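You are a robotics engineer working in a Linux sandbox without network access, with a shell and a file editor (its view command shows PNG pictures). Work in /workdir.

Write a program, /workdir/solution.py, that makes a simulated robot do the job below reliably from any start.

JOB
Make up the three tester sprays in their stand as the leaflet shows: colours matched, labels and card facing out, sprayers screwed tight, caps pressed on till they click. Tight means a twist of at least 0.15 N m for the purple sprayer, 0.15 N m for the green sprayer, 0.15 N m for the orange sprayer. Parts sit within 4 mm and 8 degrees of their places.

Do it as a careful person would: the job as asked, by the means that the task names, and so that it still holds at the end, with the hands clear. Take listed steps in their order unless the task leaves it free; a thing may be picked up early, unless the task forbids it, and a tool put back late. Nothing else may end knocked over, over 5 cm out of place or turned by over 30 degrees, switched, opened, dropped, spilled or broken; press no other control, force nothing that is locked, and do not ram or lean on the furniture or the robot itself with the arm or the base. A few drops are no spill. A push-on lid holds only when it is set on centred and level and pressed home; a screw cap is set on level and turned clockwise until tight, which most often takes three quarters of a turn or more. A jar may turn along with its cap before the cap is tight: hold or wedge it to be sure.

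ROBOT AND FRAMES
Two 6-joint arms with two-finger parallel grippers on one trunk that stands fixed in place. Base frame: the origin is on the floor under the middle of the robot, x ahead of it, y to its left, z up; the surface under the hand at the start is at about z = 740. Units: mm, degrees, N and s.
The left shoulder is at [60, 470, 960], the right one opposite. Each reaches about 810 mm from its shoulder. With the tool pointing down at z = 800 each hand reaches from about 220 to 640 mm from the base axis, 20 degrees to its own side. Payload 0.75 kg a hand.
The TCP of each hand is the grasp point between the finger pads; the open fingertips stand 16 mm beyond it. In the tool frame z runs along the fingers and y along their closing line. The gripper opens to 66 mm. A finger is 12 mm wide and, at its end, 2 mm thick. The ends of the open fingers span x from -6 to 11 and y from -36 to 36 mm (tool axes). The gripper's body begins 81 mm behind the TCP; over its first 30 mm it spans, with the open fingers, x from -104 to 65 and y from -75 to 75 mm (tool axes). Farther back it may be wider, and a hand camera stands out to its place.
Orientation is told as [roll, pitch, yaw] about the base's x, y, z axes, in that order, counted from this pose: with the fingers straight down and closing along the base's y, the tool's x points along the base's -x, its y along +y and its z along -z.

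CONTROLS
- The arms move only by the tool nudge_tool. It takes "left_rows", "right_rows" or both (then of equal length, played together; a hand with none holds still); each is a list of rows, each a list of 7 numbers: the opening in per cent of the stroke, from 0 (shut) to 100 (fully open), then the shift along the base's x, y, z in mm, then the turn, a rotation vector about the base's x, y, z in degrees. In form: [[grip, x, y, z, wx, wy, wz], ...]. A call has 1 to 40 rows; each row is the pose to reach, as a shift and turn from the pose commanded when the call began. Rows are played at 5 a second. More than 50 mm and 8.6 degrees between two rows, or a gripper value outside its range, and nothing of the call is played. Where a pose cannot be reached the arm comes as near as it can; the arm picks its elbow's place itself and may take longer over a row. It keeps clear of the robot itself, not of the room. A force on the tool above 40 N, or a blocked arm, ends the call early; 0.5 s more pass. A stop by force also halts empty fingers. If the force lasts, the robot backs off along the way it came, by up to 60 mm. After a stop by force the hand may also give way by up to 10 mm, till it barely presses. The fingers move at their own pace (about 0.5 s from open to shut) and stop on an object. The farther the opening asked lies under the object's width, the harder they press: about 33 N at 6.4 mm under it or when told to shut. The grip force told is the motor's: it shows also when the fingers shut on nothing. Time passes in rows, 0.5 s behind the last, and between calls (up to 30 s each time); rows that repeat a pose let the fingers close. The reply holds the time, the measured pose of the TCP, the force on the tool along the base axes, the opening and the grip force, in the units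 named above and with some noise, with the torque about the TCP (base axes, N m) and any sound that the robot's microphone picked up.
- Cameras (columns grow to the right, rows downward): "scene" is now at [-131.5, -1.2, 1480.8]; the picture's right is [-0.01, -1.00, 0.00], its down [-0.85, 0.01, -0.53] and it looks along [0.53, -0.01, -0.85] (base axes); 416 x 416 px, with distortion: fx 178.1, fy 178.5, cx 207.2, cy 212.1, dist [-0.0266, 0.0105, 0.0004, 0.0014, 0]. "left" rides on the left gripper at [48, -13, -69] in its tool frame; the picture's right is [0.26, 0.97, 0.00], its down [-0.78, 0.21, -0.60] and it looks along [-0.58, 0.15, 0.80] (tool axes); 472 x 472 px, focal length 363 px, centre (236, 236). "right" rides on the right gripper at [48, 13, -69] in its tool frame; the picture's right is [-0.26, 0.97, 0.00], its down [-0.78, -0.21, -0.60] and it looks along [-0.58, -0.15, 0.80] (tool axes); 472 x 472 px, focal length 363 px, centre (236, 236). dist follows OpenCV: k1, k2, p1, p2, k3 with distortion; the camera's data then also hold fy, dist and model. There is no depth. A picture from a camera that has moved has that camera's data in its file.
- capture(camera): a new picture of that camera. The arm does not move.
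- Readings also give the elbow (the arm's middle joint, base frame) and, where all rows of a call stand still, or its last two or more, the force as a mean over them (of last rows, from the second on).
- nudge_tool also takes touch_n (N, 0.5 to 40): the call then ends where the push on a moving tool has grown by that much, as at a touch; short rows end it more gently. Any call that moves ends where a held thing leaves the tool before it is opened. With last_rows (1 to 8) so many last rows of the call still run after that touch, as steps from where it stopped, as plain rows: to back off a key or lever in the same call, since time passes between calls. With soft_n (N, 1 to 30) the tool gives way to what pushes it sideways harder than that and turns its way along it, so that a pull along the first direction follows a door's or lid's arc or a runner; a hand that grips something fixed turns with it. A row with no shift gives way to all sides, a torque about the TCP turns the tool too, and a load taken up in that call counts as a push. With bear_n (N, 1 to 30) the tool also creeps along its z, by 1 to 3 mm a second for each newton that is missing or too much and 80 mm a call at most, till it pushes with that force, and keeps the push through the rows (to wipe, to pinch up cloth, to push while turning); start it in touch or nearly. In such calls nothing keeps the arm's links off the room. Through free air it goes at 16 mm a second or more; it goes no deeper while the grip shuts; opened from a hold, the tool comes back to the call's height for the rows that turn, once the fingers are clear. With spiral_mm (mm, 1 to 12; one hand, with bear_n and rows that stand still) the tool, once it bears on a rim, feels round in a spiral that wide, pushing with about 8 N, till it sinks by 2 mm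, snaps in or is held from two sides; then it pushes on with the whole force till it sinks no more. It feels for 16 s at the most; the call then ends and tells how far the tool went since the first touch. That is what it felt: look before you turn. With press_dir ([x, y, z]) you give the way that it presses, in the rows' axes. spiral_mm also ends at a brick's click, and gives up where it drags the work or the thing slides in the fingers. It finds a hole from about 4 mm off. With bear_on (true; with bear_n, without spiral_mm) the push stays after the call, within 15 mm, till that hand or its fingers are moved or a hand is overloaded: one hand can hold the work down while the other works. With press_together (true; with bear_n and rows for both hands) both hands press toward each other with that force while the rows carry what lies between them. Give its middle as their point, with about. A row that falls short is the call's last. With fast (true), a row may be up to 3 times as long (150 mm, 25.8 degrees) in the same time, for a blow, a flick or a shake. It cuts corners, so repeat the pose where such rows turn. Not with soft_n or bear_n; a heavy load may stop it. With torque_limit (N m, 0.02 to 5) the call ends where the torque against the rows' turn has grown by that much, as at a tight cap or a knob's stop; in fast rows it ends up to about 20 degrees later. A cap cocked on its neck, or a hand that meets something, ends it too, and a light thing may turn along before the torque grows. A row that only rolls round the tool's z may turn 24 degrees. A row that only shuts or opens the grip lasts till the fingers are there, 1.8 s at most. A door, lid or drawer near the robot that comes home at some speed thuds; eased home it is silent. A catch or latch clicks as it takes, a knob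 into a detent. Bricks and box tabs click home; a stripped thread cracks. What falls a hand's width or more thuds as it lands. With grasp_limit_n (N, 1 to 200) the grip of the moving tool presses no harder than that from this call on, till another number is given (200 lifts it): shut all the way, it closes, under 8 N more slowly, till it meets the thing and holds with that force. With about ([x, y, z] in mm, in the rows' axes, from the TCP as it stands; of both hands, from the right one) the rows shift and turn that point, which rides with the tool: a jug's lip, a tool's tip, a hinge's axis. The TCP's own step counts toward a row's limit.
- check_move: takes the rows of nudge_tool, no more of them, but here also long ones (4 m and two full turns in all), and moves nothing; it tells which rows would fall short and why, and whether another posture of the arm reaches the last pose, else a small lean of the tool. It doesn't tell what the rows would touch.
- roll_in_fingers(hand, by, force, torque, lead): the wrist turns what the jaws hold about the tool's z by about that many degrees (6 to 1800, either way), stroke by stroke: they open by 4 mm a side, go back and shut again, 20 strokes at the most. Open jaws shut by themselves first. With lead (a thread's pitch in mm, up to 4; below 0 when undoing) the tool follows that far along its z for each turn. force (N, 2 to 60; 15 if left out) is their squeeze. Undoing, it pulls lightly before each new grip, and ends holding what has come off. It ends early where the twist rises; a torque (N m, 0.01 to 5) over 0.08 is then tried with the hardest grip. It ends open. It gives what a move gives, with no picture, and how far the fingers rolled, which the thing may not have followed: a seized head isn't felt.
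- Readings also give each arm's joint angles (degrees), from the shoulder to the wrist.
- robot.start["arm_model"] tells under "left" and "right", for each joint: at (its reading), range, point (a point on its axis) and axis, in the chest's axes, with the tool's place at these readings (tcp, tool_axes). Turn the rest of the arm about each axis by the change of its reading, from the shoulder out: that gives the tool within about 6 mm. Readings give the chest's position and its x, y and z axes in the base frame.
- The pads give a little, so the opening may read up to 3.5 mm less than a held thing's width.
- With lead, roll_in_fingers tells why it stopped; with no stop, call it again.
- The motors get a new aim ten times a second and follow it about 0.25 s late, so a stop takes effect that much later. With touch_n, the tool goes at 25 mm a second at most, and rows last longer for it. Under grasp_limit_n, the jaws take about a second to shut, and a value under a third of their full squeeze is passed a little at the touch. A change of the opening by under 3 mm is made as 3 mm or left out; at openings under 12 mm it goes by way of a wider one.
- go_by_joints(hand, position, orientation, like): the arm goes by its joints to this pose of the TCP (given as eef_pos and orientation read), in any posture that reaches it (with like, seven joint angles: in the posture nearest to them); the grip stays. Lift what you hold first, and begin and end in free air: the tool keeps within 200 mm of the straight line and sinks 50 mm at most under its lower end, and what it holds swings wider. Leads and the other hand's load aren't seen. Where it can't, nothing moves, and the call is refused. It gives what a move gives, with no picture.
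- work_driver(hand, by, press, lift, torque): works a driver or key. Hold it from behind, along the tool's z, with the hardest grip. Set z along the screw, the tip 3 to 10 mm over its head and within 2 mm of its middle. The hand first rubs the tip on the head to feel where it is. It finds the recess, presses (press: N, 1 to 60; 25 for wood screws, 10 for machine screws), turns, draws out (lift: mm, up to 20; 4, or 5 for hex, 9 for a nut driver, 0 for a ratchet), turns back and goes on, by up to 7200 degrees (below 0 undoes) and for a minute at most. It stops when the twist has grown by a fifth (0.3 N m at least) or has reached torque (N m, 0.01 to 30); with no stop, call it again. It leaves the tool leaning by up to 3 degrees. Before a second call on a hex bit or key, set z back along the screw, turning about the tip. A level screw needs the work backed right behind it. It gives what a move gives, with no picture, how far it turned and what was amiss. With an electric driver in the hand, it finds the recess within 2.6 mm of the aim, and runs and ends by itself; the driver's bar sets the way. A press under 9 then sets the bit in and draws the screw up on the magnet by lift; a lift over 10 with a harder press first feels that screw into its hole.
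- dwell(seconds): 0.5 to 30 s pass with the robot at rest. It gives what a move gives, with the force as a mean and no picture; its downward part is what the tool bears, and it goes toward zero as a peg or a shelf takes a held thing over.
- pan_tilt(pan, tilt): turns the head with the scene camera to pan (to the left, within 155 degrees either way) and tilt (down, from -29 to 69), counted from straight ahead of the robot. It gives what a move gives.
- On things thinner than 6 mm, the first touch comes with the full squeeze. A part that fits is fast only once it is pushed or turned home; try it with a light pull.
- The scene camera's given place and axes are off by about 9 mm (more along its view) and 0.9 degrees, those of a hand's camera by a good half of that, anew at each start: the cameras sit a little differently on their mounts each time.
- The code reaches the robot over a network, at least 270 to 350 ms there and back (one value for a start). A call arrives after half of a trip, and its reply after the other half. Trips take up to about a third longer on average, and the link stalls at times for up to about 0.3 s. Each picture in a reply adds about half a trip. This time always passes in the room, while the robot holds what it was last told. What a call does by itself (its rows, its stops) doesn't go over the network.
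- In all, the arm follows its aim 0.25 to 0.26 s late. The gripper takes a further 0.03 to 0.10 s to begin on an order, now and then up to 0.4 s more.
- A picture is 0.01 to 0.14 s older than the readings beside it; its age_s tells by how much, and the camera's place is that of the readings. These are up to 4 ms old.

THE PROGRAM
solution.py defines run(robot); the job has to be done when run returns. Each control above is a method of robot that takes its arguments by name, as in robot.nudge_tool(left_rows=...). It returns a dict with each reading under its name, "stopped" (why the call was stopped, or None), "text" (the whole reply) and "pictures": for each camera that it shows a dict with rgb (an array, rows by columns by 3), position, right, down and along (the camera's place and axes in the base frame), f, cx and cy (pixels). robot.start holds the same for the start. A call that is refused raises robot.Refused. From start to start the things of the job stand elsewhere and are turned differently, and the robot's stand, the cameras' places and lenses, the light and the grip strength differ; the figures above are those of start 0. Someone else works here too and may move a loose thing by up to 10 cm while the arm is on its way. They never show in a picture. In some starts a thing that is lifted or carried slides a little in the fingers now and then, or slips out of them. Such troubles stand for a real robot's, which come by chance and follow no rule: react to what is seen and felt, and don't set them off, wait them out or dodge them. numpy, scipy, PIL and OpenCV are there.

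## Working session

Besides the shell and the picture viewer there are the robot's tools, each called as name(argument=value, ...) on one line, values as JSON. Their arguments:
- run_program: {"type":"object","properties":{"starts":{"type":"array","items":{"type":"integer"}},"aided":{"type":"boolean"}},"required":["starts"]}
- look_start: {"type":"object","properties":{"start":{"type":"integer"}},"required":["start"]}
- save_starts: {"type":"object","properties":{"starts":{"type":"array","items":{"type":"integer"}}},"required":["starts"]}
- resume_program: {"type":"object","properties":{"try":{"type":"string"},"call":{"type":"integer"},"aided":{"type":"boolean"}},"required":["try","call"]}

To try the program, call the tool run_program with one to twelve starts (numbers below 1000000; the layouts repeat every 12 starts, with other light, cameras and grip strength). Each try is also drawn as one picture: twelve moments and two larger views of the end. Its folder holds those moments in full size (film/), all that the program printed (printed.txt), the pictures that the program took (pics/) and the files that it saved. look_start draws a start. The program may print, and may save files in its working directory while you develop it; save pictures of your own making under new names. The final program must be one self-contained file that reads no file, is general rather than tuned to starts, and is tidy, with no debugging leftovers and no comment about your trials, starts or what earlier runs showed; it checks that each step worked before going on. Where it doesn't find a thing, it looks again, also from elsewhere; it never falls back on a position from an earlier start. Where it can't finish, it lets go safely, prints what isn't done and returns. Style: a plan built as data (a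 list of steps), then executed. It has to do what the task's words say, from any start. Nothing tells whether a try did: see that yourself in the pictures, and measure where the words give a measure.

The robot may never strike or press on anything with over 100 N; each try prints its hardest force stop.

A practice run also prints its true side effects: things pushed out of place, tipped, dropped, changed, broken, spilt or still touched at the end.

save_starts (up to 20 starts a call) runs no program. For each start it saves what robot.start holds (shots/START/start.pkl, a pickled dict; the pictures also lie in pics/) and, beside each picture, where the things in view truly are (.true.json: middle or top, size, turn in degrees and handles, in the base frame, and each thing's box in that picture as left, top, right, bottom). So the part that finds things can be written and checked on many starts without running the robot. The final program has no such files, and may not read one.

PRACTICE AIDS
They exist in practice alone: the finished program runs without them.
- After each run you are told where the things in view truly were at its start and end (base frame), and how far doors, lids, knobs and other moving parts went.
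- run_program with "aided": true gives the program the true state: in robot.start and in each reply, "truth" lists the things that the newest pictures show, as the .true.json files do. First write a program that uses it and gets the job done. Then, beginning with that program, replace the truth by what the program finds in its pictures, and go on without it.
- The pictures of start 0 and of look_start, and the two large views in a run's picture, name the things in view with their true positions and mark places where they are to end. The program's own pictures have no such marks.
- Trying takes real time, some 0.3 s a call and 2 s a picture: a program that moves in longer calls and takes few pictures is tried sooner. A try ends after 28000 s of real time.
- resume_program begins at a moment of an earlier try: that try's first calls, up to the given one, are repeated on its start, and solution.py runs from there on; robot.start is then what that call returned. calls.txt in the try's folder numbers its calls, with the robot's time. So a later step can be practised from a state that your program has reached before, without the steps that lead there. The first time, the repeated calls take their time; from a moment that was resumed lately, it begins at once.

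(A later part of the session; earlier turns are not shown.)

```bash
cd /workdir; cat src/i_plan.py; cat dev/full.py; cat mk.sh
```

```text
# --------------------------------------------------------------------- job

Step = collections.namedtuple("Step", "action kind outcome")    # each is done for all parts of its kind
PLAN = [
    Step("make_room", "sprayer", None),
    Step("make_room", "cartridge", None),
    Step("make_room", "cap", None),
    Step("place", "bottle", "in its pocket with the label out"),
    Step("place", "cartridge", "in its bottle"),
    Step("screw", "sprayer", "screwed tight"),
    Step("click", "cap", "pressed on"),
    Step("place", "card", "in its slot"),
    Step("inspect", "bottle", "seen in its place at the end"),
    Step("inspect", "cap", "seen in its place at the end"),
    Step("inspect", "card", "seen in its place at the end")]
ATTEMPTS = 5


class Job(Handling):
    """The actions of the plan. Each may be repeated, and raises Trouble unless it has worked."""

    def __init__(self, robot):
        super().__init__(robot)
        self.troubles = (Trouble, robot.Refused, ValueError, IndexError)
        self.mounted, self.clicked = {}, set()

    def loose(self):
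        return [b for b in self.bodies if b.kind in FITTINGS and not self.at_home(b) and b not in self.mounted.values()]

    def find(self, kind, colour):
        """The part, after a new look at all whose places are in doubt."""
        while self.doubted:
            self.locate(next(iter(self.doubted)))
        twins = [b for b in self.bodies if b.kind == "bottle" and self.get(b.kind, b.colour) is not b]
        for bottle in twins + [self.get(b.kind, b.colour) for b in twins]:
            bottle.colour, bottle.shape = None, SHAPES["bottle", None]
        for _ in range(5):
            if self.get(kind, colour) is not None:
                return self.get(kind, colour)
            if kind == "bottle" and self.get(kind) is not None:
                self.identify(self.get(kind))
            else:
                self.search(kind, colour)
        raise Trouble(f"the {Body(kind, colour, pose())} cannot be made out")

    def identify(self, bottle):
        """Looks for the bottle's label on each face; where none shows, moves it into the open."""
        for face in sorted(np.r_[bottle.T[:3, :2].T, -bottle.T[:3, :2].T], key=lambda face: -face[0]):
            if read_label(self.looks(bottle, 1, face), bottle, self.bodies):
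                note("identified", bottle)
                return
        self.hop(bottle, None)

    def hop(self, part, goal, depth=0):
        """Moves the part to the goal, or to a rest on the way there; or else moves what hinders that."""
        leg = self.planner.route(part, goal)
        note("route", part, cost=leg.cost, hand=leg.hand, lean=angle(leg.first[:3, 2], -UP), to=leg.place[:3, 3])
        if leg.cost < np.inf:
            self.take(part, leg)
            self.put(leg.place, leg.place @ leg.last, leg.place is goal)
            return
        ends = np.array([part.middle] + ([] if goal is None else [goal[:3, 3]]))
        others = sorted((b for b in self.loose() if b is not part and b.kind != "card"),
                        key=lambda b: norm(b.middle - ends).min())
        for count in range(1, min(len(others), 3) + 1) if depth < 2 else ():
            if self.planner.without(others[:count]).route(part, goal).cost < np.inf:
                self.hop(others[count - 1], None, depth + 1)
                return
        leg = self.planner.last_resort(part) if part.kind in TOPMOST else leg
        note("last resort", part, cost=leg.cost, hand=leg.hand)
        if leg.cost == np.inf:
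            self.doubted.add(part)
            raise Trouble(f"there is no way to move the {part}")
        self.take(part, leg)
        self.set_aside()

    def make_room(self, kind, colour):
        """Moves a part into the open if it lies in the stand, or would be hard to reach once that is filled."""
        filling = [Body(k, c, pose()) for k in ("bottle", "sprayer") for c in range(3)]
        filling = [body.at(self.home(body)) for body in filling]
        for _ in range(3):
            part = self.find(kind, colour)
            earlier = [b for b in self.bodies if b.kind in list(FITTINGS)[:list(FITTINGS).index(kind)]]
            later = self.planner.without(earlier).beside(filling).grasp_costs(part, part.T, [part]).min()
            unfilled = self.planner.without(earlier).grasp_costs(part, part.T, [part]).min()
            room = self.planner.without(self.bodies).beside(filling).room(shifted(part.T, 10 * UP), part_balls(part))
            if room > 6 and later <= min(unfilled + 4, 10):
                return
            self.hop(part, None)

    def place(self, kind, colour):
        for _ in range(7):
            part = self.find(kind, colour)
            if not self.at_home(self.holder(part)):
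                raise Trouble(f"what is to hold the {part} is not in its place")
            if self.at_home(part):
                self.seated.add(part)
                return part
            self.hop(part, self.goal(part))
        raise Trouble(f"the {part} does not get to its place")

    def screw(self, kind, colour):
        if colour in self.mounted:
            self.gauge(self.mounted[colour])
        else:
            self.mounted[colour] = self.place(kind, colour)
        sprayer = self.mounted[colour]
        try:
            if angle(sprayer.axis, UP) > 4:
                self.straighten(sprayer)
            self.tighten(sprayer)
        finally:
            self.doubted.discard(sprayer)
        if not self.gauge(sprayer):
            raise Trouble(f"the {sprayer} is not upright and screwed down")

    def click(self, kind, colour):
        cap = self.place(kind, colour)
        self.press(cap)
        if self.snaps() <= len(self.clicked):
            raise Trouble(f"the {cap} did not click")
        self.clicked.add(colour)
        self.doubted.discard(cap)

    def inspect(self, kind, colour):
        part = self.find(kind, colour)
        score = self.refit(part, self.looks(part, 2, -self.stand.T[:3, 0]), (2, 2, 2, 2, 2, 4), 0.5)
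        note("inspect", part, score=score, off=offset(part.T, self.home(part)))
        if score < 0.3 or not sits_at(part, self.home(part)):
            self.doubted.add(part)
            raise Trouble(f"the {part} is not in its place")

    def recover(self):
        """Puts down what is held, and takes both arms out of the way."""
        for _ in range(3):
            with contextlib.suppress(*self.troubles):
                if self.hold is not None:
                    self.set_aside()
        for arm in self.arms.values():
            with contextlib.suppress(*self.troubles):
                if not arm.parked and self.planner is not None:
                    self.let_go(None, arm)
        for arm in self.arms.values():
            with contextlib.suppress(*self.troubles):
                if self.planner is not None:
                    self.park(arm)
                arm.reset(PARKED)
                arm.jaws(OPEN)

    def attempt(self, action, *arguments):
        """Tries an action once, and tells whether it worked."""
        try:
            getattr(self, action)(*arguments)
            snap(" ".join(map(str, (action, *arguments))))
            return True
        except self.troubles as trouble:
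            print(f"Setback: {trouble}.")
            if not isinstance(trouble, Trouble): traceback.print_exc(file=__import__("sys").stdout)
            self.recover()
            snap("recovered")
            return False

    def work(self, plan):
        """Carries out the plan, and returns what is not done."""
        if self.planner is None and not any(self.attempt("survey") for _ in range(3)):
            return ["the bench could not be made out"]
        undone = []
        for action, kind, outcome in plan:
            colours = [None] if kind == "card" else [0, 1, 2]
            for _ in range(ATTEMPTS if outcome else 2):
                colours = [colour for colour in colours if not self.attempt(action, kind, colour)]
            undone += [f"the {Body(kind, colour, pose())} is not {outcome}" for colour in colours if outcome]
        for arm in self.arms.values():
            self.attempt("park", arm)
        return undone
def run(robot):
  import io,sys
  r=Rec(robot);plan=PLAN;out=sys.stdout;sys.stdout=open('out.txt','w',1)
  try:
    j=r.job=Job(r)
    if BLOB:
        restore(j,BLOB);plan=PLAN[FIRST:]
    undone=j.work(plan[:LAST])
  except Capped: undone=['CAPPED']
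  except Exception: undone=['CRASH'];traceback.print_exc(file=sys.stdout)
  finally: r.save();sys.stdout.close();sys.stdout=out
  print('UNDONE',undone,'setbacks',open('out.txt').read().count('Setback'))
#!/bin/bash
# mk.sh EXPERIMENT [RUN CALL]: builds solution.py; with RUN CALL embeds that snapshot as BLOB; env FIRST/LAST slice PLAN
cd /workdir; cat src/*.py dev/rec.py > solution.py
echo "FIRST=${FIRST:-0};LAST=${LAST:-99};CAP=${CAP:-1600}" >> solution.py
if [ -n "$2" ]; then python3 - "$2" "$3" >> solution.py <<'P'
import pickle,sys,zlib,base64
D=pickle.load(open(f'runs/{sys.argv[1]}/log.pkl','rb'));tag,S=[(k,s) for k,s in D['snaps'].items() if s['call']==int(sys.argv[2])][0];print(tag,file=sys.stderr)
print('BLOB=%r'%base64.b64encode(zlib.compress(pickle.dumps((S,D['field']<0)))).decode())
P
else echo 'BLOB=None' >> solution.py; fi
cat dev/$1.py >> solution.py; python3 -c "import ast;ast.parse(open('solution.py').read())"
```

```bash
cd /workdir; cat src/g_bench.py; cat dev/rec.py
```

```text
# ----------------------------------------------------------------- looking

TOUR = {
    "left": [(-51, 14, 82, 1, 106, -4), (-29, 22, 78, 38, 76, 39), (-37, 34, 58, 35, 70, 66), (-13, 14, 85, 11, 60, 90),
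             (2, 0, 109, -8, 56, 142), (-50, -4, 115, 41, 51, 124), (-68, 28, 71, 35, 63, 146), (-56, 35, 62, 40, 58, 134),
             (-49, 50, 35, 37, 67, 145), (-38, 29, 66, 34, 69, 148), (-51, -10, 117, 8, 80, 39), (-52, 30, 63, -4, 78, -16),
             (-41, 31, 56, -1, 77, -4), (-32, 41, 48, 8, 59, -55), (-31, 28, 66, 20, 68, -111), (-34, 38, 61, -35, 61, -119)],
    "right": [(43, -13, 124, -14, 83, 8), (23, 37, 56, -35, 105, -81), (41, 29, 69, -31, 61, -154), (63, 37, 56, -44, 93, -108),
              (63, 30, 70, -7, 109, 2), (44, 33, 58, -17, 83, 7), (12, 29, 66, 37, 72, 95), (30, 48, 45, 30, 52, 141),
              (5, 40, 52, 25, 64, 159), (-8, 42, 48, 36, 66, 143), (-15, 26, 73, 26, 61, 133), (19, 1, 112, 35, 56, 110),
              (1, -5, 115, 28, 69, 77), (-5, 20, 83, 6, 101, -13)]}


class Bench:
    """What the robot knows of the bench, and how it finds that out."""

    def __init__(self, robot):
        self.calibration, self.bodies, self.doubted, self.seated = Calibration(), [], set(), set()
        self.arms = {hand: Arm(robot, hand, self.calibration) for hand in HANDS}
        self.planner = self.stand = self.pockets = None
        self.searches = collections.Counter()

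    def get(self, kind, colour=None):
        return next((b for b in self.bodies if (b.kind, b.colour) == (kind, colour)), None)

    def besides(self, part):
        return [b for b in self.bodies if b is not part]

    def other(self, arm):
        return self.arms[HANDS[arm.hand == HANDS[0]]]

    def go(self, arm, q, part=None, grasp=None):
        """Takes an arm, and the part that it holds, to these joint angles."""
        balls, other = hand_balls(max(arm.gap, arm.opening)), self.other(arm)
        if part is not None:
            held = part_balls(part)
            balls = np.r_[balls, np.c_[carry(inv(grasp), held[:, :3]), held[:, 3]]]
        path, clear = self.planner.beside(other.bodies(other.q)).way(arm.hand, arm.q, q, balls, [part])
        if not clear and q is not PARKED:
            raise Trouble(f"the {arm.hand} arm has no clear way")
        arm.follow(path)

    def park(self, arm):
        if not arm.parked:
            self.go(arm, PARKED)

    def travel(self, arm, q, part=None, grasp=None):
        """Goes there once the other arm is out of the way."""
        self.park(self.other(arm))
        self.go(arm, q, part, grasp)

    def look(self, arm):
        view, other = arm.look(), self.other(arm)
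        view.other_arm = other.bodies(other.q)
        return view

    def tour(self):
        """Pictures of the whole bench."""
        views = []
        for arm in self.arms.values():
            for q in [*np.array(TOUR[arm.hand], float), PARKED]:
                if self.planner is None:
                    arm.follow([q])
                else:
                    self.travel(arm, q)
                views += [arm.look()] if q is not PARKED else []
        return views

    def survey(self):
        """Calibrates the cameras and finds the things."""
        self.bodies.clear()
        for arm in self.arms.values():
            arm.reset(PARKED)
        views = self.tour()
        self.calibration.take_in(views)
        cloud = self.calibration.from_features()
        place = outline_places(views, SHAPES["stand", None], [POCKET_TOP], np.arange(-30, 31, 3.0))[0][1]
        self.stand = Body("stand", None, place)
        fit(self.stand, views, [], (4, 4, 4, 0.5, 0.5, 3))
        yaw = heading(self.stand.T[:3, 0])
        self.stand.T = pose([*self.stand.p[:2], TABLE], rz(yaw))
        self.calibration.from_edges(self.stand, [], (10, 7, 5, 3, 2, 2))
        self.bodies.append(self.stand)
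        for kind, level in (("high rack", 60), ("low rack", 22)):
            rack, score = find_fixture(views, kind, level, yaw + np.array([-4, 0, 4]), self.bodies)
            self.bodies += [rack] * int(score > 0.5)
        merit, foot, card = find_card(views, self.bodies)
        note("card", card, merit=merit)
        self.bodies += [foot, card] * int(merit > 1.45)
        self.pockets = read_pockets(views, self.stand, self.bodies)
        self.stand.shape = stand_shape(self.pockets)
        bottles = [bottle for score, bottle in find_bottles(views, self.bodies, standing_bottles(views))[:3] if score > 0.35]
        self.bodies += bottles
        for bottle in bottles:
            self.refit(bottle, views, (1, 1, 0.7, 0.3, 0.3, 8), 0)
        for colour in range(3):
            self.bodies += [part for merit, part in guess_round_parts(views, colour, ROUND, self.bodies) if merit > 1.2]
        clutter = Clutter(views, carry(self.calibration.trunk(), cloud), self.bodies)
        self.planner = Planner(self.calibration, self.bodies, clutter)
        self.calibration.take_in([])

    def looks(self, part, count, facing=None, far=NEAR):
        """Pictures of a part from several sides."""
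        views, points = [], carry(part.T, part.shape.edges[::4, :3])
        for _ in range(count):
            hand, q = self.planner.viewpoint(part, points, self.arms, [v.eye for v in views], facing, far)
            self.travel(self.arms[hand], q)
            if self.arms[hand].opening < OPEN:
                self.arms[hand].jaws(OPEN)
            views.append(self.arms[hand].look())
        return views

    def refit(self, part, views, spread, play):
        """Corrects a part's pose by new pictures, and tells how well it agrees with them."""
        believed = part.T
        score = fit(part, views, self.bodies, spread, WIDE, play)
        for shift in np.r_[np.eye(3), -np.eye(3)] * 2 * spread[:3] if score < 0.55 else ():
            other = part.at(shifted(believed, shift))
            better = fit(other, views, self.besides(part), spread, WIDE, play)
            if better > score + 0.06:
                score, part.T = better, other.T
        if part.kind == "bottle" and score > 0.25 and read_label(views, part, self.bodies):
            score = fit(part, views, self.bodies, spread, WIDE[2:], play)
        if part.kind == "cap" and score > 0.3 and part.p[2] < TABLE + 90 and looks_reversed(views, part, self.bodies):
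            part.T = end_for_end(part).T
        if part.kind == "cartridge" and part.axis[2] < 0.9:
            turned = end_for_end(part)
            if fit(turned, views, self.besides(part), spread, WIDE, play) > score + 0.05:
                part.T = turned.T
        return score

    def confirm(self, part):
        """Measures a part in new pictures, and strikes it from the known ones unless they show it. Returns the pictures."""
        self.doubted.discard(part)
        self.seated.discard(part)
        self.bodies[:] = self.besides(part) + [part]
        views = self.looks(part, 3)
        score = self.refit(part, views, (3, 3, 3, 4, 4, 6), 0.5)
        note("locate", part, score=score)
        if score < 0.36:
            self.bodies.remove(part)
        return views

    def spot(self, kind, colour, views):
        """Adds such a part to the known ones if the views show it anywhere and a closer look bears that out."""
        if kind == "bottle":
            places = standing_bottles(views) + lying_bottles(views, self.bodies)
            guesses = [bottle for score, bottle in find_bottles(views, self.bodies, places)
                       if score > 0.25 and self.planner.clutter.distance(bottle.core[None]) > 0]
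        elif kind == "card":
            merit, foot, card = find_card(views, self.besides(self.get("foot")))
            guesses = [card] * int(merit > 1.45)
            if guesses:
                self.bodies[:] = self.besides(self.get("foot")) + [foot]
        else:
            guesses = [part for merit, part in guess_round_parts(views, colour, (kind,), self.bodies) if merit > 1.1]
        for part in guesses[:3]:
            note("spotted", part)
            with contextlib.suppress(Trouble):
                self.confirm(part)
            if part in self.bodies:
                return True
        return False

    def search(self, kind, colour):
        """Looks for a part on the whole bench, then closely round each thing that may hide it, then patch by patch."""
        self.searches[kind, colour] += 1
        hiders = [b for b in self.bodies if b.kind in ("stand", "high rack", "low rack", "foot")]
        patches = [Body("bottle", None, pose([x, y, TABLE])) for x in (720, 290, 500) for y in range(290, -600, -210)]
        sights = [self.tour] + [functools.partial(self.looks, place, 5) for place in hiders] + [
            functools.partial(self.looks, place, 4, far=FAR) for place in patches]
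        for sight in sights if self.searches[kind, colour] <= 2 else ():
            with contextlib.suppress(Trouble), self.planner.keeping_high():
                if self.spot(kind, colour, sight()):
                    self.searches[kind, colour] = 0
                    return
        raise Trouble(f"the {Body(kind, colour, pose())} is nowhere to be seen")

    def locate(self, part):
        """Looks where a part was last, and then round that place."""
        below = part.at(pose([*part.p[:2], TABLE]))
        with self.planner.keeping_high():
            views = self.confirm(part)
            if part not in self.bodies:
                self.spot(part.kind, part.colour, views + self.looks(below, 4, far=FAR))

# ---- dev recorder
import pickle,time,traceback,base64,zlib
np.set_printoptions(precision=1,suppress=True,linewidth=200)
class Capped(BaseException): pass
class Rec:
    def __init__(s,robot):
        global REC
        REC=s;s.robot=robot;s.Refused=robot.Refused;s.start=robot.start;s.log=[('start',{},s.slim(robot.start),0)];s.t0=time.time();s.looks=[];s.snaps={};s.truth=None;s.job=None;s.base=0;s.clock=0
    def slim(s,o):
        o={k:v for k,v in o.items() if k not in('pictures','arm_model')}
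        if 'text' in o: o['text']='\n'.join(l for l in o['text'].split('\n') if l.split(':')[0] not in o and 'joints allow' not in l)
        return o
    def __getattr__(s,name):
        def call(**k):
            if len(s.log)>CAP: raise Capped()
            try: o=getattr(s.robot,name)(**k)
            except s.Refused as e:
                s.log.append((name,k,{'refused':str(e)},time.time()-s.t0));raise
            s.log.append((name,k,s.slim(o),time.time()-s.t0));s.truth=o.get('truth') if name=='capture' else None;s.clock=o.get('clock',s.clock)
            if s.log[-1][2].get('text','').strip() and name!='capture': print('   [%d] >>'%s.n,s.log[-1][2]['text'].strip()[:300].replace('\n',' / '))
            if o.get('stopped'): print('   [%d] stopped:'%s.n,o['stopped'])
            if 'heard' in o: print('   [%d] heard'%s.n,o['heard'])
            return o
        return call
    @property
    def n(s): return s.base+len(s.log)-1
    def save(s): pickle.dump(dict(log=s.log,looks=s.looks,snaps=s.snaps,field=s.job.planner.clutter.field.astype(np.float16) if s.job and s.job.planner else None),open('log.pkl','wb'))
def bodies_state(job): return [(b.kind,b.colour,b.T.copy()) for b in job.bodies]
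def snap(tag):
    j=REC.job;c=j.calibration;K=c.KEPT
    if j.planner is None or tag.startswith('park') or any(s['call']==REC.n for s in REC.snaps.values()): return
    tag=str(REC.n)+' '+tag
    REC.snaps[tag]=dict(call=REC.n,x=c.x[:K].copy(),info=np.linalg.inv(np.linalg.inv(c.info)[:K,:K]),bodies=bodies_state(j),pockets=j.pockets,
        arms={h:{k:v for k,v in a.__dict__.items() if k not in('robot','calibration')} for h,a in j.arms.items()},extra=dict(clicked=set(j.clicked)),seated=[j.bodies.index(b) for b in j.seated if b in j.bodies],mounted={c:j.bodies.index(b) for c,b in j.mounted.items() if b in j.bodies},doubted=[j.bodies.index(b) for b in j.doubted if b in j.bodies])
    for a in REC.snaps[tag]['arms'].values(): a['sounds']=[s for s in a['sounds'] if s]
    print(f'== {tag} t={REC.clock:.0f}')
def restore(job,blob):
    S,filled=pickle.loads(zlib.decompress(base64.b64decode(blob)));c=job.calibration;c.x=np.array(S['x']);c.mean=c.x.copy();c.info=np.array(S['info']);REC.base=S['call']
    job.bodies[:]=[Body(k,col,np.array(T)) for k,col,T in S['bodies']];job.stand=job.bodies[0];job.pockets=S['pockets'];job.__dict__.update(S['extra']);job.doubted={job.bodies[i] for i in S['doubted']};job.seated={job.bodies[i] for i in S.get("seated",[])};job.stand.shape=stand_shape(job.pockets);job.mounted={c:job.bodies[i] for c,i in S.get('mounted',{}).items()}
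    for h,a in job.arms.items(): a.__dict__.update(S['arms'][h])
    C=Clutter.__new__(Clutter);C.field=ndimage.distance_transform_edt(~filled,10.)-5;job.planner=Planner(c,job.bodies,C)
_look=Arm.look
def look(arm):
    v=_look(arm);REC.looks.append(dict(call=REC.n,hand=v.hand,gap=v.gap,T=v.T.copy(),tool=v.tool.copy(),bodies=bodies_state(REC.job),truth=REC.truth));return v
Arm.look=look
TNAMES={**{('bottle',i):b+' tester bottle' for i,b in enumerate(('lavender','lime','sandal'))},('card',None):'tester card',
 **{(k,i):c+n for i,c in enumerate(COLOURS) for n,k in((' scent cartridge','cartridge'),(' sprayer','sprayer'),(' spray cap','cap'))}}
def note(what,part=None,**k):
    s=f'[{REC.n}] {what} {part or ""} '+' '.join(f'{a}={v:.2f}' if isinstance(v,(float,np.floating)) else f'{a}={v}' for a,v in k.items())
    for t in REC.truth or []:
        if part is not None and t['name']==TNAMES.get((part.kind,part.colour)):
            s+=f" TRUE mine-{part.middle-t['centre']} tilt {t['tilt']}/{angle(part.axis,UP):.1f} yaw {t['yaw']:.0f}"+(f"/{wrap(heading(part.T[:3,0])-90):.0f}" if part.kind in('bottle','card') else '')
    print(s)
def tr(part):
    for t in REC.log[-1][2].get('truth') or []:
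        if t['name']==TNAMES.get((part.kind,part.colour)): return f"{t['centre']} y{t['yaw']:.0f} t{t['tilt']}"
```

```bash
cd /workdir; cat src/e_arm.py; cat dev/cl.py dev/lk.py dev/dry.py
```

```text
# -------------------------------------------------------------------- arms

OPEN = 66.0
PARKED = np.array([0.0, -20, 110, 0, 90, 0])


def sag(hand, q):
    """How far the joints rest below their aim, for each row of joint angles."""
    def heights(angles):
        elbow, wrist, T = links(hand, angles)
        return np.stack([elbow[..., 2], wrist[..., 2], T[..., 2, 3]], -1)

    levers = np.degrees(heights(q[..., None, :] + 0.01 * np.eye(6)) - heights(q)[..., None, :]) / 10
    return np.sum(levers * [[0, 0, 0], [1.01, 1.22, 0.74], [0, 1.96, 0], [0, 0, 2.48], [0, 0, 1.96], [0, 0, 0]], -1)


def stiction(sags):
    """How far the aim must lead a joint to move it."""
    return [0.3, 0.13, 0.28, 0.15, 0.13, 0.33] + abs(sags) * [0, 0.52, 0.37, 0, 0, 0]


def subdivide(hand, path, pace):
    """The path of joint angles in steps that one row may make."""
    rows = [path[0]]
    for a, b in zip(path, path[1:]):
        T = forward(hand, np.linspace(a, b, 11))
        steps = offset(T[1:], T[:-1]) * 10 / pace
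        rows += list(np.linspace(a, b, int(max(norm(steps[:, :3]).max() / 34, norm(steps[:, 3:]).max() / 6)) + 2)[1:])
    return np.array(rows)


class Arm:
    """Moves one arm along true poses, making up for its sag and friction."""
    COMPLIANCE = np.array([0.3, 0.3, 0.3, 1.0, 1.0, 2.0])    # degrees for each N m

    def __init__(self, robot, hand, calibration):
        self.robot, self.hand, self.calibration = robot, hand, calibration
        self.opening, self.tweak, self.sounds = OPEN, np.zeros(6), []
        self.read(robot.start)
        self.aim, self.bias, self.trust = self.q + sag(hand, self.q), np.zeros(6), 0

    def read(self, reply):
        R = Rotation.from_euler("xyz", reply[self.hand + "_orientation"], degrees=True).as_matrix()
        self.q = inverse(self.hand, pose(reply[self.hand + "_eef_pos"], R * [-1, 1, -1])) + self.tweak
        self.gap, self.squeeze = reply[self.hand + "_finger_gap"], reply[self.hand + "_grasp_force"]
        self.force, self.torque = np.array(reply[self.hand + "_ft_force"]), np.array(reply[self.hand + "_ft_torque"])
        self.sounds.append(str(reply.get("heard", "")))

    @property
    def T(self):
        return self.calibration.tool(self.hand, self.q)

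    @property
    def parked(self):
        return abs(self.q - PARKED).max() < 6

    def angles(self, T):
        return self.calibration.angles(self.hand, T)

    def bodies(self, q):
        """The arm as an obstacle, at these joint angles."""
        elbow, wrist, _ = links(self.hand, q)
        tool = self.calibration.tool(self.hand, q)
        limbs = [Body("limb", None, pose(a, along(b - a)), LIMB) for a, b in ((SHOULDER[self.hand], elbow), (elbow, wrist))]
        return finger_bodies(tool, self.gap) + [Body("palm", None, tool, PALM)] + limbs

    def reset(self, q):
        """Goes to these joint angles by an absolute order, after which the aim is known exactly."""
        aim, side = q + sag(self.hand, q), SIDE[self.hand]
        T = forward(self.hand, aim)
        angles = Rotation.from_matrix(T[:3, :3] * [-1, 1, -1]).as_euler("xyz", degrees=True)
        like = np.insert(q * [side, 1, 1, side, 1, side], 2, 0)
        try:
            self.read(self.robot.go_by_joints(hand=self.hand, position=T[:3, 3].tolist(), orientation=angles.tolist(),
                                              like=like.tolist()))
            self.aim, self.trust = aim, 3
        except self.robot.Refused:
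            self.aim, self.trust = self.q + sag(self.hand, self.q), 0
        self.bias = np.zeros(6)

    def give_way(self, why):
        self.reset(self.q)
        raise Trouble(f"the {self.hand} arm {why}")

    def play(self, aims, **options):
        """Sends these joint aims as rows, and tells whether a torque limit ended them."""
        aims = subdivide(self.hand, [self.aim, *aims], 1.38)[1:]
        for first in range(0, len(aims), 25):
            some = aims[first:first + 25]
            twists = offset(forward(self.hand, some), forward(self.hand, self.aim))
            rows = np.c_[np.full(len(some), 100 * self.opening / OPEN), twists].tolist()
            reply = self.robot.nudge_tool(**{self.hand + "_rows": rows}, **options)
            self.read(reply)
            self.aim = some[-1]
            if "torque_limit" in options and reply["stopped"]:
                twist = self.torque
                self.reset(self.q)
                self.torque = twist
                return True
            if reply["stopped"] or "out of reach" in reply["text"]:
                self.give_way(reply["stopped"] or "fell short")
        return False

    def follow(self, path, pace=1.0, push=None, **options):
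        """Goes through these joint angles; push is a force and torque (N, N m) to bear at the same time."""
        rows = subdivide(self.hand, [self.q, *path], pace)
        moves, sags = np.diff(rows, axis=0), sag(self.hand, rows)
        ways = np.clip(np.r_[moves[:1], moves] / 0.04, -1, 1)
        aims = rows + sags + ways * stiction(sags) + self.bias
        if push is not None:
            J = jacobian(self.hand, rows[-1])
            aims[1:] += self.COMPLIANCE * (np.degrees(J[:3].T @ push[:3]) / 1000 + J[3:].T @ push[3:])
        if self.play(aims, **options):
            return True
        lag = norm(self.T[:3, 3] - self.calibration.tool(self.hand, rows[-1])[:3, 3])
        if lag > 30:
            self.give_way("did not get there")
        if push is None and lag < 4 + 8 / (1 + self.trust):
            self.trust = min(self.trust + 1, 4)
            self.bias += (abs(moves[-1]) > 0.1) * np.clip(rows[-1] - self.q, -0.6, 0.6) / self.trust
        return False

    def line(self, T, step=12.0, **options):
        """Goes straight to a pose."""
        start = self.T
        twist = offset(T, start)
        count = int(max(norm(twist[:3]) / step, norm(twist[3:]) / 5)) + 1
        path = self.angles(np.array([nudged(start, twist * (k + 1) / count) for k in range(count)]))
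        if leeway(path).min() < -3:
            raise Trouble(f"the {self.hand} arm cannot reach there")
        self.follow(path, **options)

    def settle(self, T, within=0.7, point=(0, 0, 0), tries=4):
        """Goes to a pose, and corrects till a point of the tool is that near its place."""
        for _ in range(tries):
            self.line(T)
            if norm(carry(self.T, point) - carry(T, point)) < within:
                break

    def jaws(self, opening, force=200):
        self.opening = opening
        rest = self.q + sag(self.hand, self.q) + self.bias
        self.play(np.tile(rest, (3 if opening else 6, 1)), grasp_limit_n=force)

    def look(self):
        view = View(self.hand, self.robot.capture(camera=self.hand)["pictures"][self.hand], self.gap)
        self.tweak, self.q = self.tweak + view.q - self.q, view.q
        self.calibration.pose_view(view)
        return view
"""python3 dev/cl.py RUN A B [name-substr] : calls A..B"""
import pickle,sys,numpy as np
np.set_printoptions(precision=1,suppress=True,linewidth=200)
D=pickle.load(open(f'/workdir/runs/{sys.argv[1]}/log.pkl','rb'));L=D['log'];base=int(sys.argv[5]) if len(sys.argv)>5 else 0
for i in range(int(sys.argv[2]),int(sys.argv[3])+1):
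    n,k,o,t=L[i-base];h=k.get('hand') or k.get('camera') or ('left' if 'left_rows' in k else 'right')
    s=f'{i} {n[:5]} {h[0]} t={o.get("clock",0):.0f}'
    if n=='nudge_tool': r=np.array(k[h+'_rows']);s+=f' n={len(r)} {r[-1].round(0).astype(int).tolist()} {k.get("grasp_limit_n","")}'
    if h+'_eef_pos' in o and n!='capture': s+=f" p={np.array(o[h+'_eef_pos']).round().astype(int).tolist()} gap={o[h+'_finger_gap']} g={o[h+'_grasp_force']} F={np.array(o[h+'_ft_force']).round().astype(int).tolist()} Tz={o[h+'_ft_torque'][2]}"
    if len(sys.argv)>4:
        for t in o.get('truth') or []:
            if sys.argv[4] in t['name']: s+=f" | {t['centre']} y{t['yaw']:.0f} t{t['tilt']:.0f}"
    print(s,o.get('heard',''),(o.get('stopped') or '')[:60])
exec(open('/workdir/dev/ld.py').read())
def looks(run):
    "dict call -> view (posed as in the run) with bodies before the look, truth"
    run='/workdir/runs/'+run;D=pickle.load(open(run+'/log.pkl','rb'))
    fs=sorted([f for f in glob.glob(run+'/pics/*.png') if not f.endswith('scene.png') and '/000_' not in f],key=lambda f:int(os.path.basename(f).split('_')[0]))
    fs=fs[len(fs)-len(D['looks']):]
    class Lazy(dict):
        def __missing__(s,c):
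            k=s.calls.index(c);l=D['looks'][k];v=View(l['hand'],loadpic(fs[k]),l['gap']);v.T=l['T'];v.tool=l['tool'];v.call=c
            v.bodies=[Body(*b) for b in l['bodies']];v.truth={NAMES[t['name']]:t for t in l['truth'] or [] if t['name'] in NAMES};v.info=l;s[c]=v;return v
    L=Lazy();L.calls=[l['call'] for l in D['looks']];L.D=D;return L
def get(B,k,c=None): return next(b for b in B if (b.kind,b.colour)==(k,c))
if __name__=='__main__':
    ims=[]
    for a in sys.argv[2:]:
        run,cs=a.split(':');L=looks(run)
        for c in cs.split(','):
            v=L[int(c.rstrip('o'))];im=draw(v,v.bodies if c.endswith('o') else [],1,c.endswith('o'));cv2.putText(im,c,(5,20),0,.6,(255,255,0),2);ims.append(im)
    n=int(sys.argv[1]);sheet([ims[i:i+n] for i in range(0,len(ims),n)])
exec(open('/workdir/dev/lk.py').read().split("if __name__")[0])
import traceback
OUT=[]
def note(what,part=None,**k):
    if what=='route': OUT.append(f"{str(part)[0]}{part.kind[:3]}:{k['cost']:.0f}{k['hand'][0]}{k['lean']:.0f}"+('' if k['to'][2]>TABLE+5 and abs(k['to'][2]-755)>4 else '>'))
def snap(t): pass
def tr(p): pass
class Fake:
    start={h+k:v for h in HANDS for k,v in(('_orientation',[0,0,0]),('_eef_pos',[300,0,1000]),('_finger_gap',66),('_grasp_force',0),('_ft_force',[0,0,0]),('_ft_torque',[0,0,0]))};start['text']='';Refused=KeyError
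def load(run,call=None,cls=None):
    D=pickle.load(open(f'/workdir/dev/sv/{run}.pkl' if call is None else f'/workdir/runs/{run}/log.pkl','rb'));S=[s for s in D['snaps'].values() if call in(None,s['call'])][0]
    j=(cls or Dry)(Fake);c=j.calibration;c.x=np.array(S['x']);j.bodies[:]=[Body(k,col,np.array(T)) for k,col,T in S['bodies']];j.stand=j.bodies[0];j.pockets=S['pockets']
    C=Clutter.__new__(Clutter);C.field=D['field'].astype(float);j.planner=Planner(c,j.bodies,C)
    for a in j.arms.values(): a.q=PARKED.copy()
    j.truth={}
    for e in D['log'][:S['call']+1]:
        for t in e[2].get('truth') or []:
            if t['name'] in NAMES: j.truth[NAMES[t['name']]]=t
    return j
class Dry(Job):
    def take(s,part,leg): s.hold=Hold(s.arms[leg.hand],part,leg.first if leg.last is None else leg.last);s.hold.width=leg.width
    def put(s,place,wanted,final=0): s.hold.part.T=place;s.hold=None
    def set_aside(s): h=s.hold;s.put(*s.planner.best_rest(h.part,h.arm.hand,h.grasp,h.width),None)
    def screw(s,k,c): p=s.place(k,c);h,g=s.planner.stroke(p);OUT.append(f'T{h[0]}{5*len(g)-5}')
    def click(s,k,c): s.planner.poke(s.place(k,c))
    def inspect(s,*a): pass
    def recover(s): s.doubted.clear()
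    def park(s,a): pass
    def identify(s,b):
        (k,c),t=min(((n,t) for n,t in s.truth.items() if n[0]=='bottle'),key=lambda x:norm(b.middle-x[1]['centre']));b.colour=c;b.shape=SHAPES[k,c];b.T=pose(b.p,truepose(t)[:3,:3])
    def search(s,k,c): s.bodies.append(Body(k,c,truepose(s.truth[k,c])))
if __name__=='__main__':
  for st in sys.argv[2:]:
    j=load(f'019_start{st}');L=int(st)%12
    if sys.argv[1]=='see':
        o=[]
        for n,t in j.truth.items():
            b=j.get(*n)
            if b is None: o.append(f'MISSING {n} {t["centre"]}');continue
            e=norm(b.middle-t['centre']);a=abs(angle(b.axis,UP)-t['tilt']);y=abs(wrap(heading(b.T[:3,0])-90-t['yaw'])) if n[0] in('bottle','card') else 0
            if e>6.5 or a>7 or y>7: o.append(f'{b} off {e:.0f} {a:.0f} {y:.0f}')
        print(L,len(j.bodies),[str(b) for b in j.bodies if b.colour is None][1:],j.pockets,o)
    else:
        OUT.clear();t=time.time();ATTEMPTS=2;u=j.work(PLAN);print(L,'%.0fs'%(time.time()-t),' '.join(OUT),u,flush=True)
```

```bash
cd /workdir; sed -n 1,200p runs/025_start102/out.txt | awk 'NR>8 && NR<50' | cut -c1-260; python3 dev/cl.py 025_start102 100 122 lime
```

```text
[88] down  height=14.00 off=[-1.6 -0.3 -1.1] force=[ 1.  -0.3  0.6]
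[89] down  height=5.75 off=[-0.7  0.5 -0.6] force=[0.3 0.6 0.5]
[90] down  height=-2.50 off=[ 0.6 -0.9  3. ] force=[-1.6  1.9  4.5]
[92] measure purple bottle k=0 score=0.88 both=[0.79, 0.73] moved=[ 0.   0.  -0.1 -0.2 -0.1 -0.3] shift=[-0.2  0.  -0. ] gap=21.00 TRUE mine-[ 5.  -2.2  0.5] tilt 0/0.3 yaw -90/-90
[92] seated purple bottle miss=[ 1.  -1.1  0.5] TRUE mine-[ 5.  -2.2  0.5] tilt 0/0.3 yaw -90/-90
[97] put purple bottle score=0.71 off=[ 0.9 -0.7  0.6] lean=0.33 TRUE mine-[ 5.4 -1.7  0.6] tilt 0/0.3 yaw -90/-89
== 97 place bottle 0 t=200
[107] route bottle cost=inf hand=left lean=170.00 to=[767.9 275.9 739.7]
[107] last resort bottle cost=2.03 hand=left
[112] approach bottle score=0.89 latest=0.45 n=71 moved=[ 0.8  0.4  0.1  0.2 -0.3 -1.3]
   [117] stopped: stopped in row 5 (left hand): the held thing left the tool; the commanded pose is now the measured one
Setback: the left arm stopped in row 5 (left hand): the held thing left the tool; the commanded pose is now the measured one.
[119] lost bottle score=0.15 gap=0.00
== 127 recovered t=272
[133] locate bottle score=0.19
[143] spotted bottle 
[150] locate bottle score=0.69
[150] route orange bottle cost=11.35 hand=left lean=10.00 to=[350.  40. 740.] TRUE mine-[ 4.8 -2.3  0.4] tilt 0/1.3 yaw -146/-155
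[155] approach orange bottle score=0.66 latest=0.61 n=130 moved=[ 2.3 -0.2 -0.3 -0.1 -1.3  9.1] TRUE mine-[ 6.1 -2.2  0.1] tilt 0/0.1 yaw -146/-145
[160] measure orange bottle k=0 score=0.72 both=0 moved=[ 0.3  0.4  0.3 -0.3 -0.3 -0. ] shift=[0. 0. 0.] gap=21.50 TRUE mine-[ 6.2 -2.3 -0.1] tilt 0/0.4 yaw -146/-145
[164] measure orange bottle k=0 score=0.73 both=0 moved=[-0.4  0.2  0.1 -0.1 -0.2 -0.2] shift=[0. 0. 0.] gap=21.50 TRUE mine-[ 4.8 -0.4  1.4] tilt 0/0.4 yaw -91/-90
[170] measure orange bottle k=0 score=0.74 both=0 moved=[-0.   0.1 -0.1 -0.1 -0.  -0. ] shift=[0. 0. 0.] gap=21.50 TRUE mine-[ 5.7 -1.2  1.5] tilt 1/0.2 yaw -91/-90
[172] down  height=-2.00 off=[ 0.5 -0.3  3.2] force=[-0.7 -0.2  5.9]
[173] down  height=-2.50 off=[ 0.7 -0.8  3.7] force=[-2.5  4.5  4.3]
[175] measure orange bottle k=0 score=0.74 both=0 moved=[-0.4  0.4  0.  -0.3 -0.3 -0.1] shift=[0. 0. 0.] gap=21.50 TRUE mine-[ 5.5 -0.4  1.3] tilt 0/0.3 yaw -91/-90
[175] seated orange bottle miss=[ 0.7 -0.3  1.3] TRUE mine-[ 5.5 -0.4  1.3] tilt 0/0.3 yaw -91/-90
[180] put orange bottle score=0.62 off=[ 1.  -0.2  0.4] lean=0.38 TRUE mine-[ 5.9 -0.5  0.4] tilt 0/0.4 yaw -94/-92
[180] route orange bottle cost=5.64 hand=right lean=10.00 to=[ 554.9 -137.2  746. ] TRUE mine-[ 5.9 -0.5  0.4] tilt 0/0.4 yaw -94/-92
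[185] approach orange bottle score=0.54 latest=0.56 n=133 moved=[ 0.2 -1.2 -0.3 -0.   0.   0. ] TRUE mine-[ 6.  -1.7  0.1] tilt 0/0.4 yaw -94/-92
[191] measure orange bottle k=0 score=0.83 both=0 moved=[-0.4 -0.7  0.4  0.5  0.1  0.2] shift=[0. 0. 0.] gap=21.20 TRUE mine-[ 5.6 -1.8  0.4] tilt 0/0.4 yaw -94/-93
[195] measure orange bottle k=0 score=0.76 both=[0.67, 0.77] moved=[ 0.5  0.2 -0.6  0.   0.1  0.3] shift=[-0.3 -0.3 -0.3] gap=21.20 TRUE mine-[ 4.9 -3.3  0.2] tilt 1/0.3 yaw -92/-91
[201] measure orange bottle k=0 score=0.80 both=[0.71, 0.77] moved=[0.1 0.  0.  0.  0.1 0.1] shift=[-0.3 -0.2 -0.3] gap=21.00 TRUE mine-[ 4.1 -2.5  0.4] tilt 0/0.0 yaw -91/-90
[202] down  height=20.00 off=[-1.8 -1.  -1.1] force=[-1.2  0.   1.1]
[203] down  height=14.00 off=[-0.9 -0.8  0.8] force=[-5.2 -3.4  0.1]
[204] down  height=5.75 off=[-1.   0.1  0.8] force=[-0.1  0.2 -0.1]
[205] down  height=-2.50 off=[0.5 0.7 2.9] force=[0.3 0.1 3.5]
[207] measure orange bottle k=0 score=0.82 both=[0.74, 0.75] moved=[ 0.1  0.1 -0.  -0.   0.1  0.3] shift=[-0.1 -0.1 -0.5] gap=21.00 TRUE mine-[ 4.3 -2.9  0.1] tilt 0/0.2 yaw -92/-91
[207] seated orange bottle miss=[0.6 0.6 0.6] TRUE mine-[ 4.3 -2.9  0.1] tilt 0/0.2 yaw -92/-91
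[212] put orange bottle score=0.71 off=[-0.1  0.   0.3] lean=0.40 TRUE mine-[ 4.1 -2.4  0.3] tilt 0/0.4 yaw -89/-89
== 212 place bottle 2 t=449
[221] route bottle cost=inf hand=left lean=170.00 to=[779.  260.1 763.5]
100 captu l t=0 | [762.0, 279.0, 786.0] y96 t0  
101 nudge l t=219 n=22 [100, -57, -123, -22, 77, -31, -11]  p=[696, 237, 914] gap=66.0 g=0.1 F=[-4, 2, 1] Tz=0.05 | [762.0, 279.0, 786.0] y96 t0  
102 captu l t=0 | [762.0, 279.0, 786.0] y96 t0  
103 nudge l t=226 n=22 [100, 57, 123, 21, -77, 31, 11]  p=[751, 357, 934] gap=66.0 g=0.2 F=[-5, 1, 0] Tz=0.02 | [762.0, 279.0, 786.0] y96 t0  
104 captu l t=0 | [762.0, 279.0, 786.0] y96 t0  
105 nudge l t=233 n=25 [100, -78, -86, 11, 60, -44, 8]  p=[674, 275, 948] gap=66.0 g=0.1 F=[-3, 2, 1] Tz=0.04 | [762.0, 279.0, 786.0] y96 t0  
106 nudge l t=234 n=1 [100, 4, -6, -31, 1, 3, -1]  p=[678, 269, 918] gap=66.0 g=0.2 F=[-3, 2, 1] Tz=0.06 | [762.0, 279.0, 786.0] y96 t0  
107 captu l t=0 | [762.0, 279.0, 786.0] y96 t0  
108 nudge l t=242 n=25 [100, 27, 57, 23, -120, -36, 46]  p=[705, 320, 940] gap=66.0 g=0.0 F=[-4, 3, 0] Tz=-0.07 | [762.0, 279.0, 786.0] y96 t0  
109 nudge l t=245 n=11 [100, 29, -37, -36, -47, -8, 21]  p=[732, 285, 901] gap=66.0 g=0.1 F=[-5, 2, 0] Tz=-0.02 | [762.0, 279.0, 786.0] y96 t0  
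110 captu l t=0 | [762.0, 279.0, 786.0] y96 t0  
111 nudge l t=247 n=5 [47, -1, 4, -52, 0, 1, 1]  p=[733, 287, 857] gap=31.0 g=0.2 F=[0, 0, 1] Tz=0.01 | [762.0, 279.0, 786.0] y96 t0  
112 captu l t=0 | [762.0, 279.0, 786.0] y96 t0  
113 nudge l t=249 n=3 [47, 19, 3, -8, 0, -1, -2]  p=[749, 290, 842] gap=31.0 g=0.0 F=[-6, 3, 0] Tz=0.0 | [762.0, 279.0, 786.0] y96 t0  
114 nudge l t=251 n=3 [47, 10, 1, -9, 0, 0, 0]  p=[760, 290, 834] gap=31.0 g=0.1 F=[-6, 2, 1] Tz=0.0 | [762.0, 279.0, 786.0] y96 t0  
115 nudge l t=252 n=2 [47, 1, -1, 17, -1, -1, 0]  p=[760, 290, 832] gap=31.0 g=0.1 F=[5, -2, -2] Tz=0.03 | [762.0, 279.0, 786.0] y96 t0  
116 nudge l t=254 n=6 [0, -1, -3, -8, 0, 1, 0] 28 p=[760, 290, 833] gap=21.8 g=24.8 F=[2, -1, 0] Tz=-0.05 | [762.0, 279.0, 786.0] y96 t1  
117 nudge l t=256 n=5 [0, 0, -2, 60, 0, -1, -1]  p=[760, 290, 877] gap=0.0 g=19.7 F=[1, 0, -1] Tz=-0.01 | [764.0, 318.0, 765.0] y103 t84  stopped in row 5 (left hand): the held thing left the tool; 
118 go_by l t=257 p=[759, 290, 877] gap=0.0 g=19.8 F=[-4, 1, -1] Tz=0.03 | [765.0, 309.0, 760.0] y-77 t90  
119 captu l t=0 | [765.0, 309.0, 760.0] y-77 t90  
120 nudge l t=259 n=3 [24, 0, 0, 3, 0, 0, 0] 200 p=[761, 290, 882] gap=16.0 g=0.0 F=[-2, 1, 1] Tz=0.03 | [765.0, 309.0, 760.0] y-77 t90  
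121 nudge l t=261 n=4 [24, -26, -6, 36, 0, -1, 0]  p=[734, 287, 902] gap=16.0 g=0.2 F=[0, 0, -1] Tz=-0.05 | [765.0, 309.0, 760.0] y-77 t90  
122 nudge l t=262 n=4 [100, 1, 2, 34, 0, 0, 0]  p=[736, 287, 936] gap=65.5 g=0.0 F=[1, 0, -2] Tz=0.0 | [765.0, 309.0, 760.0] y-77 t90  
```

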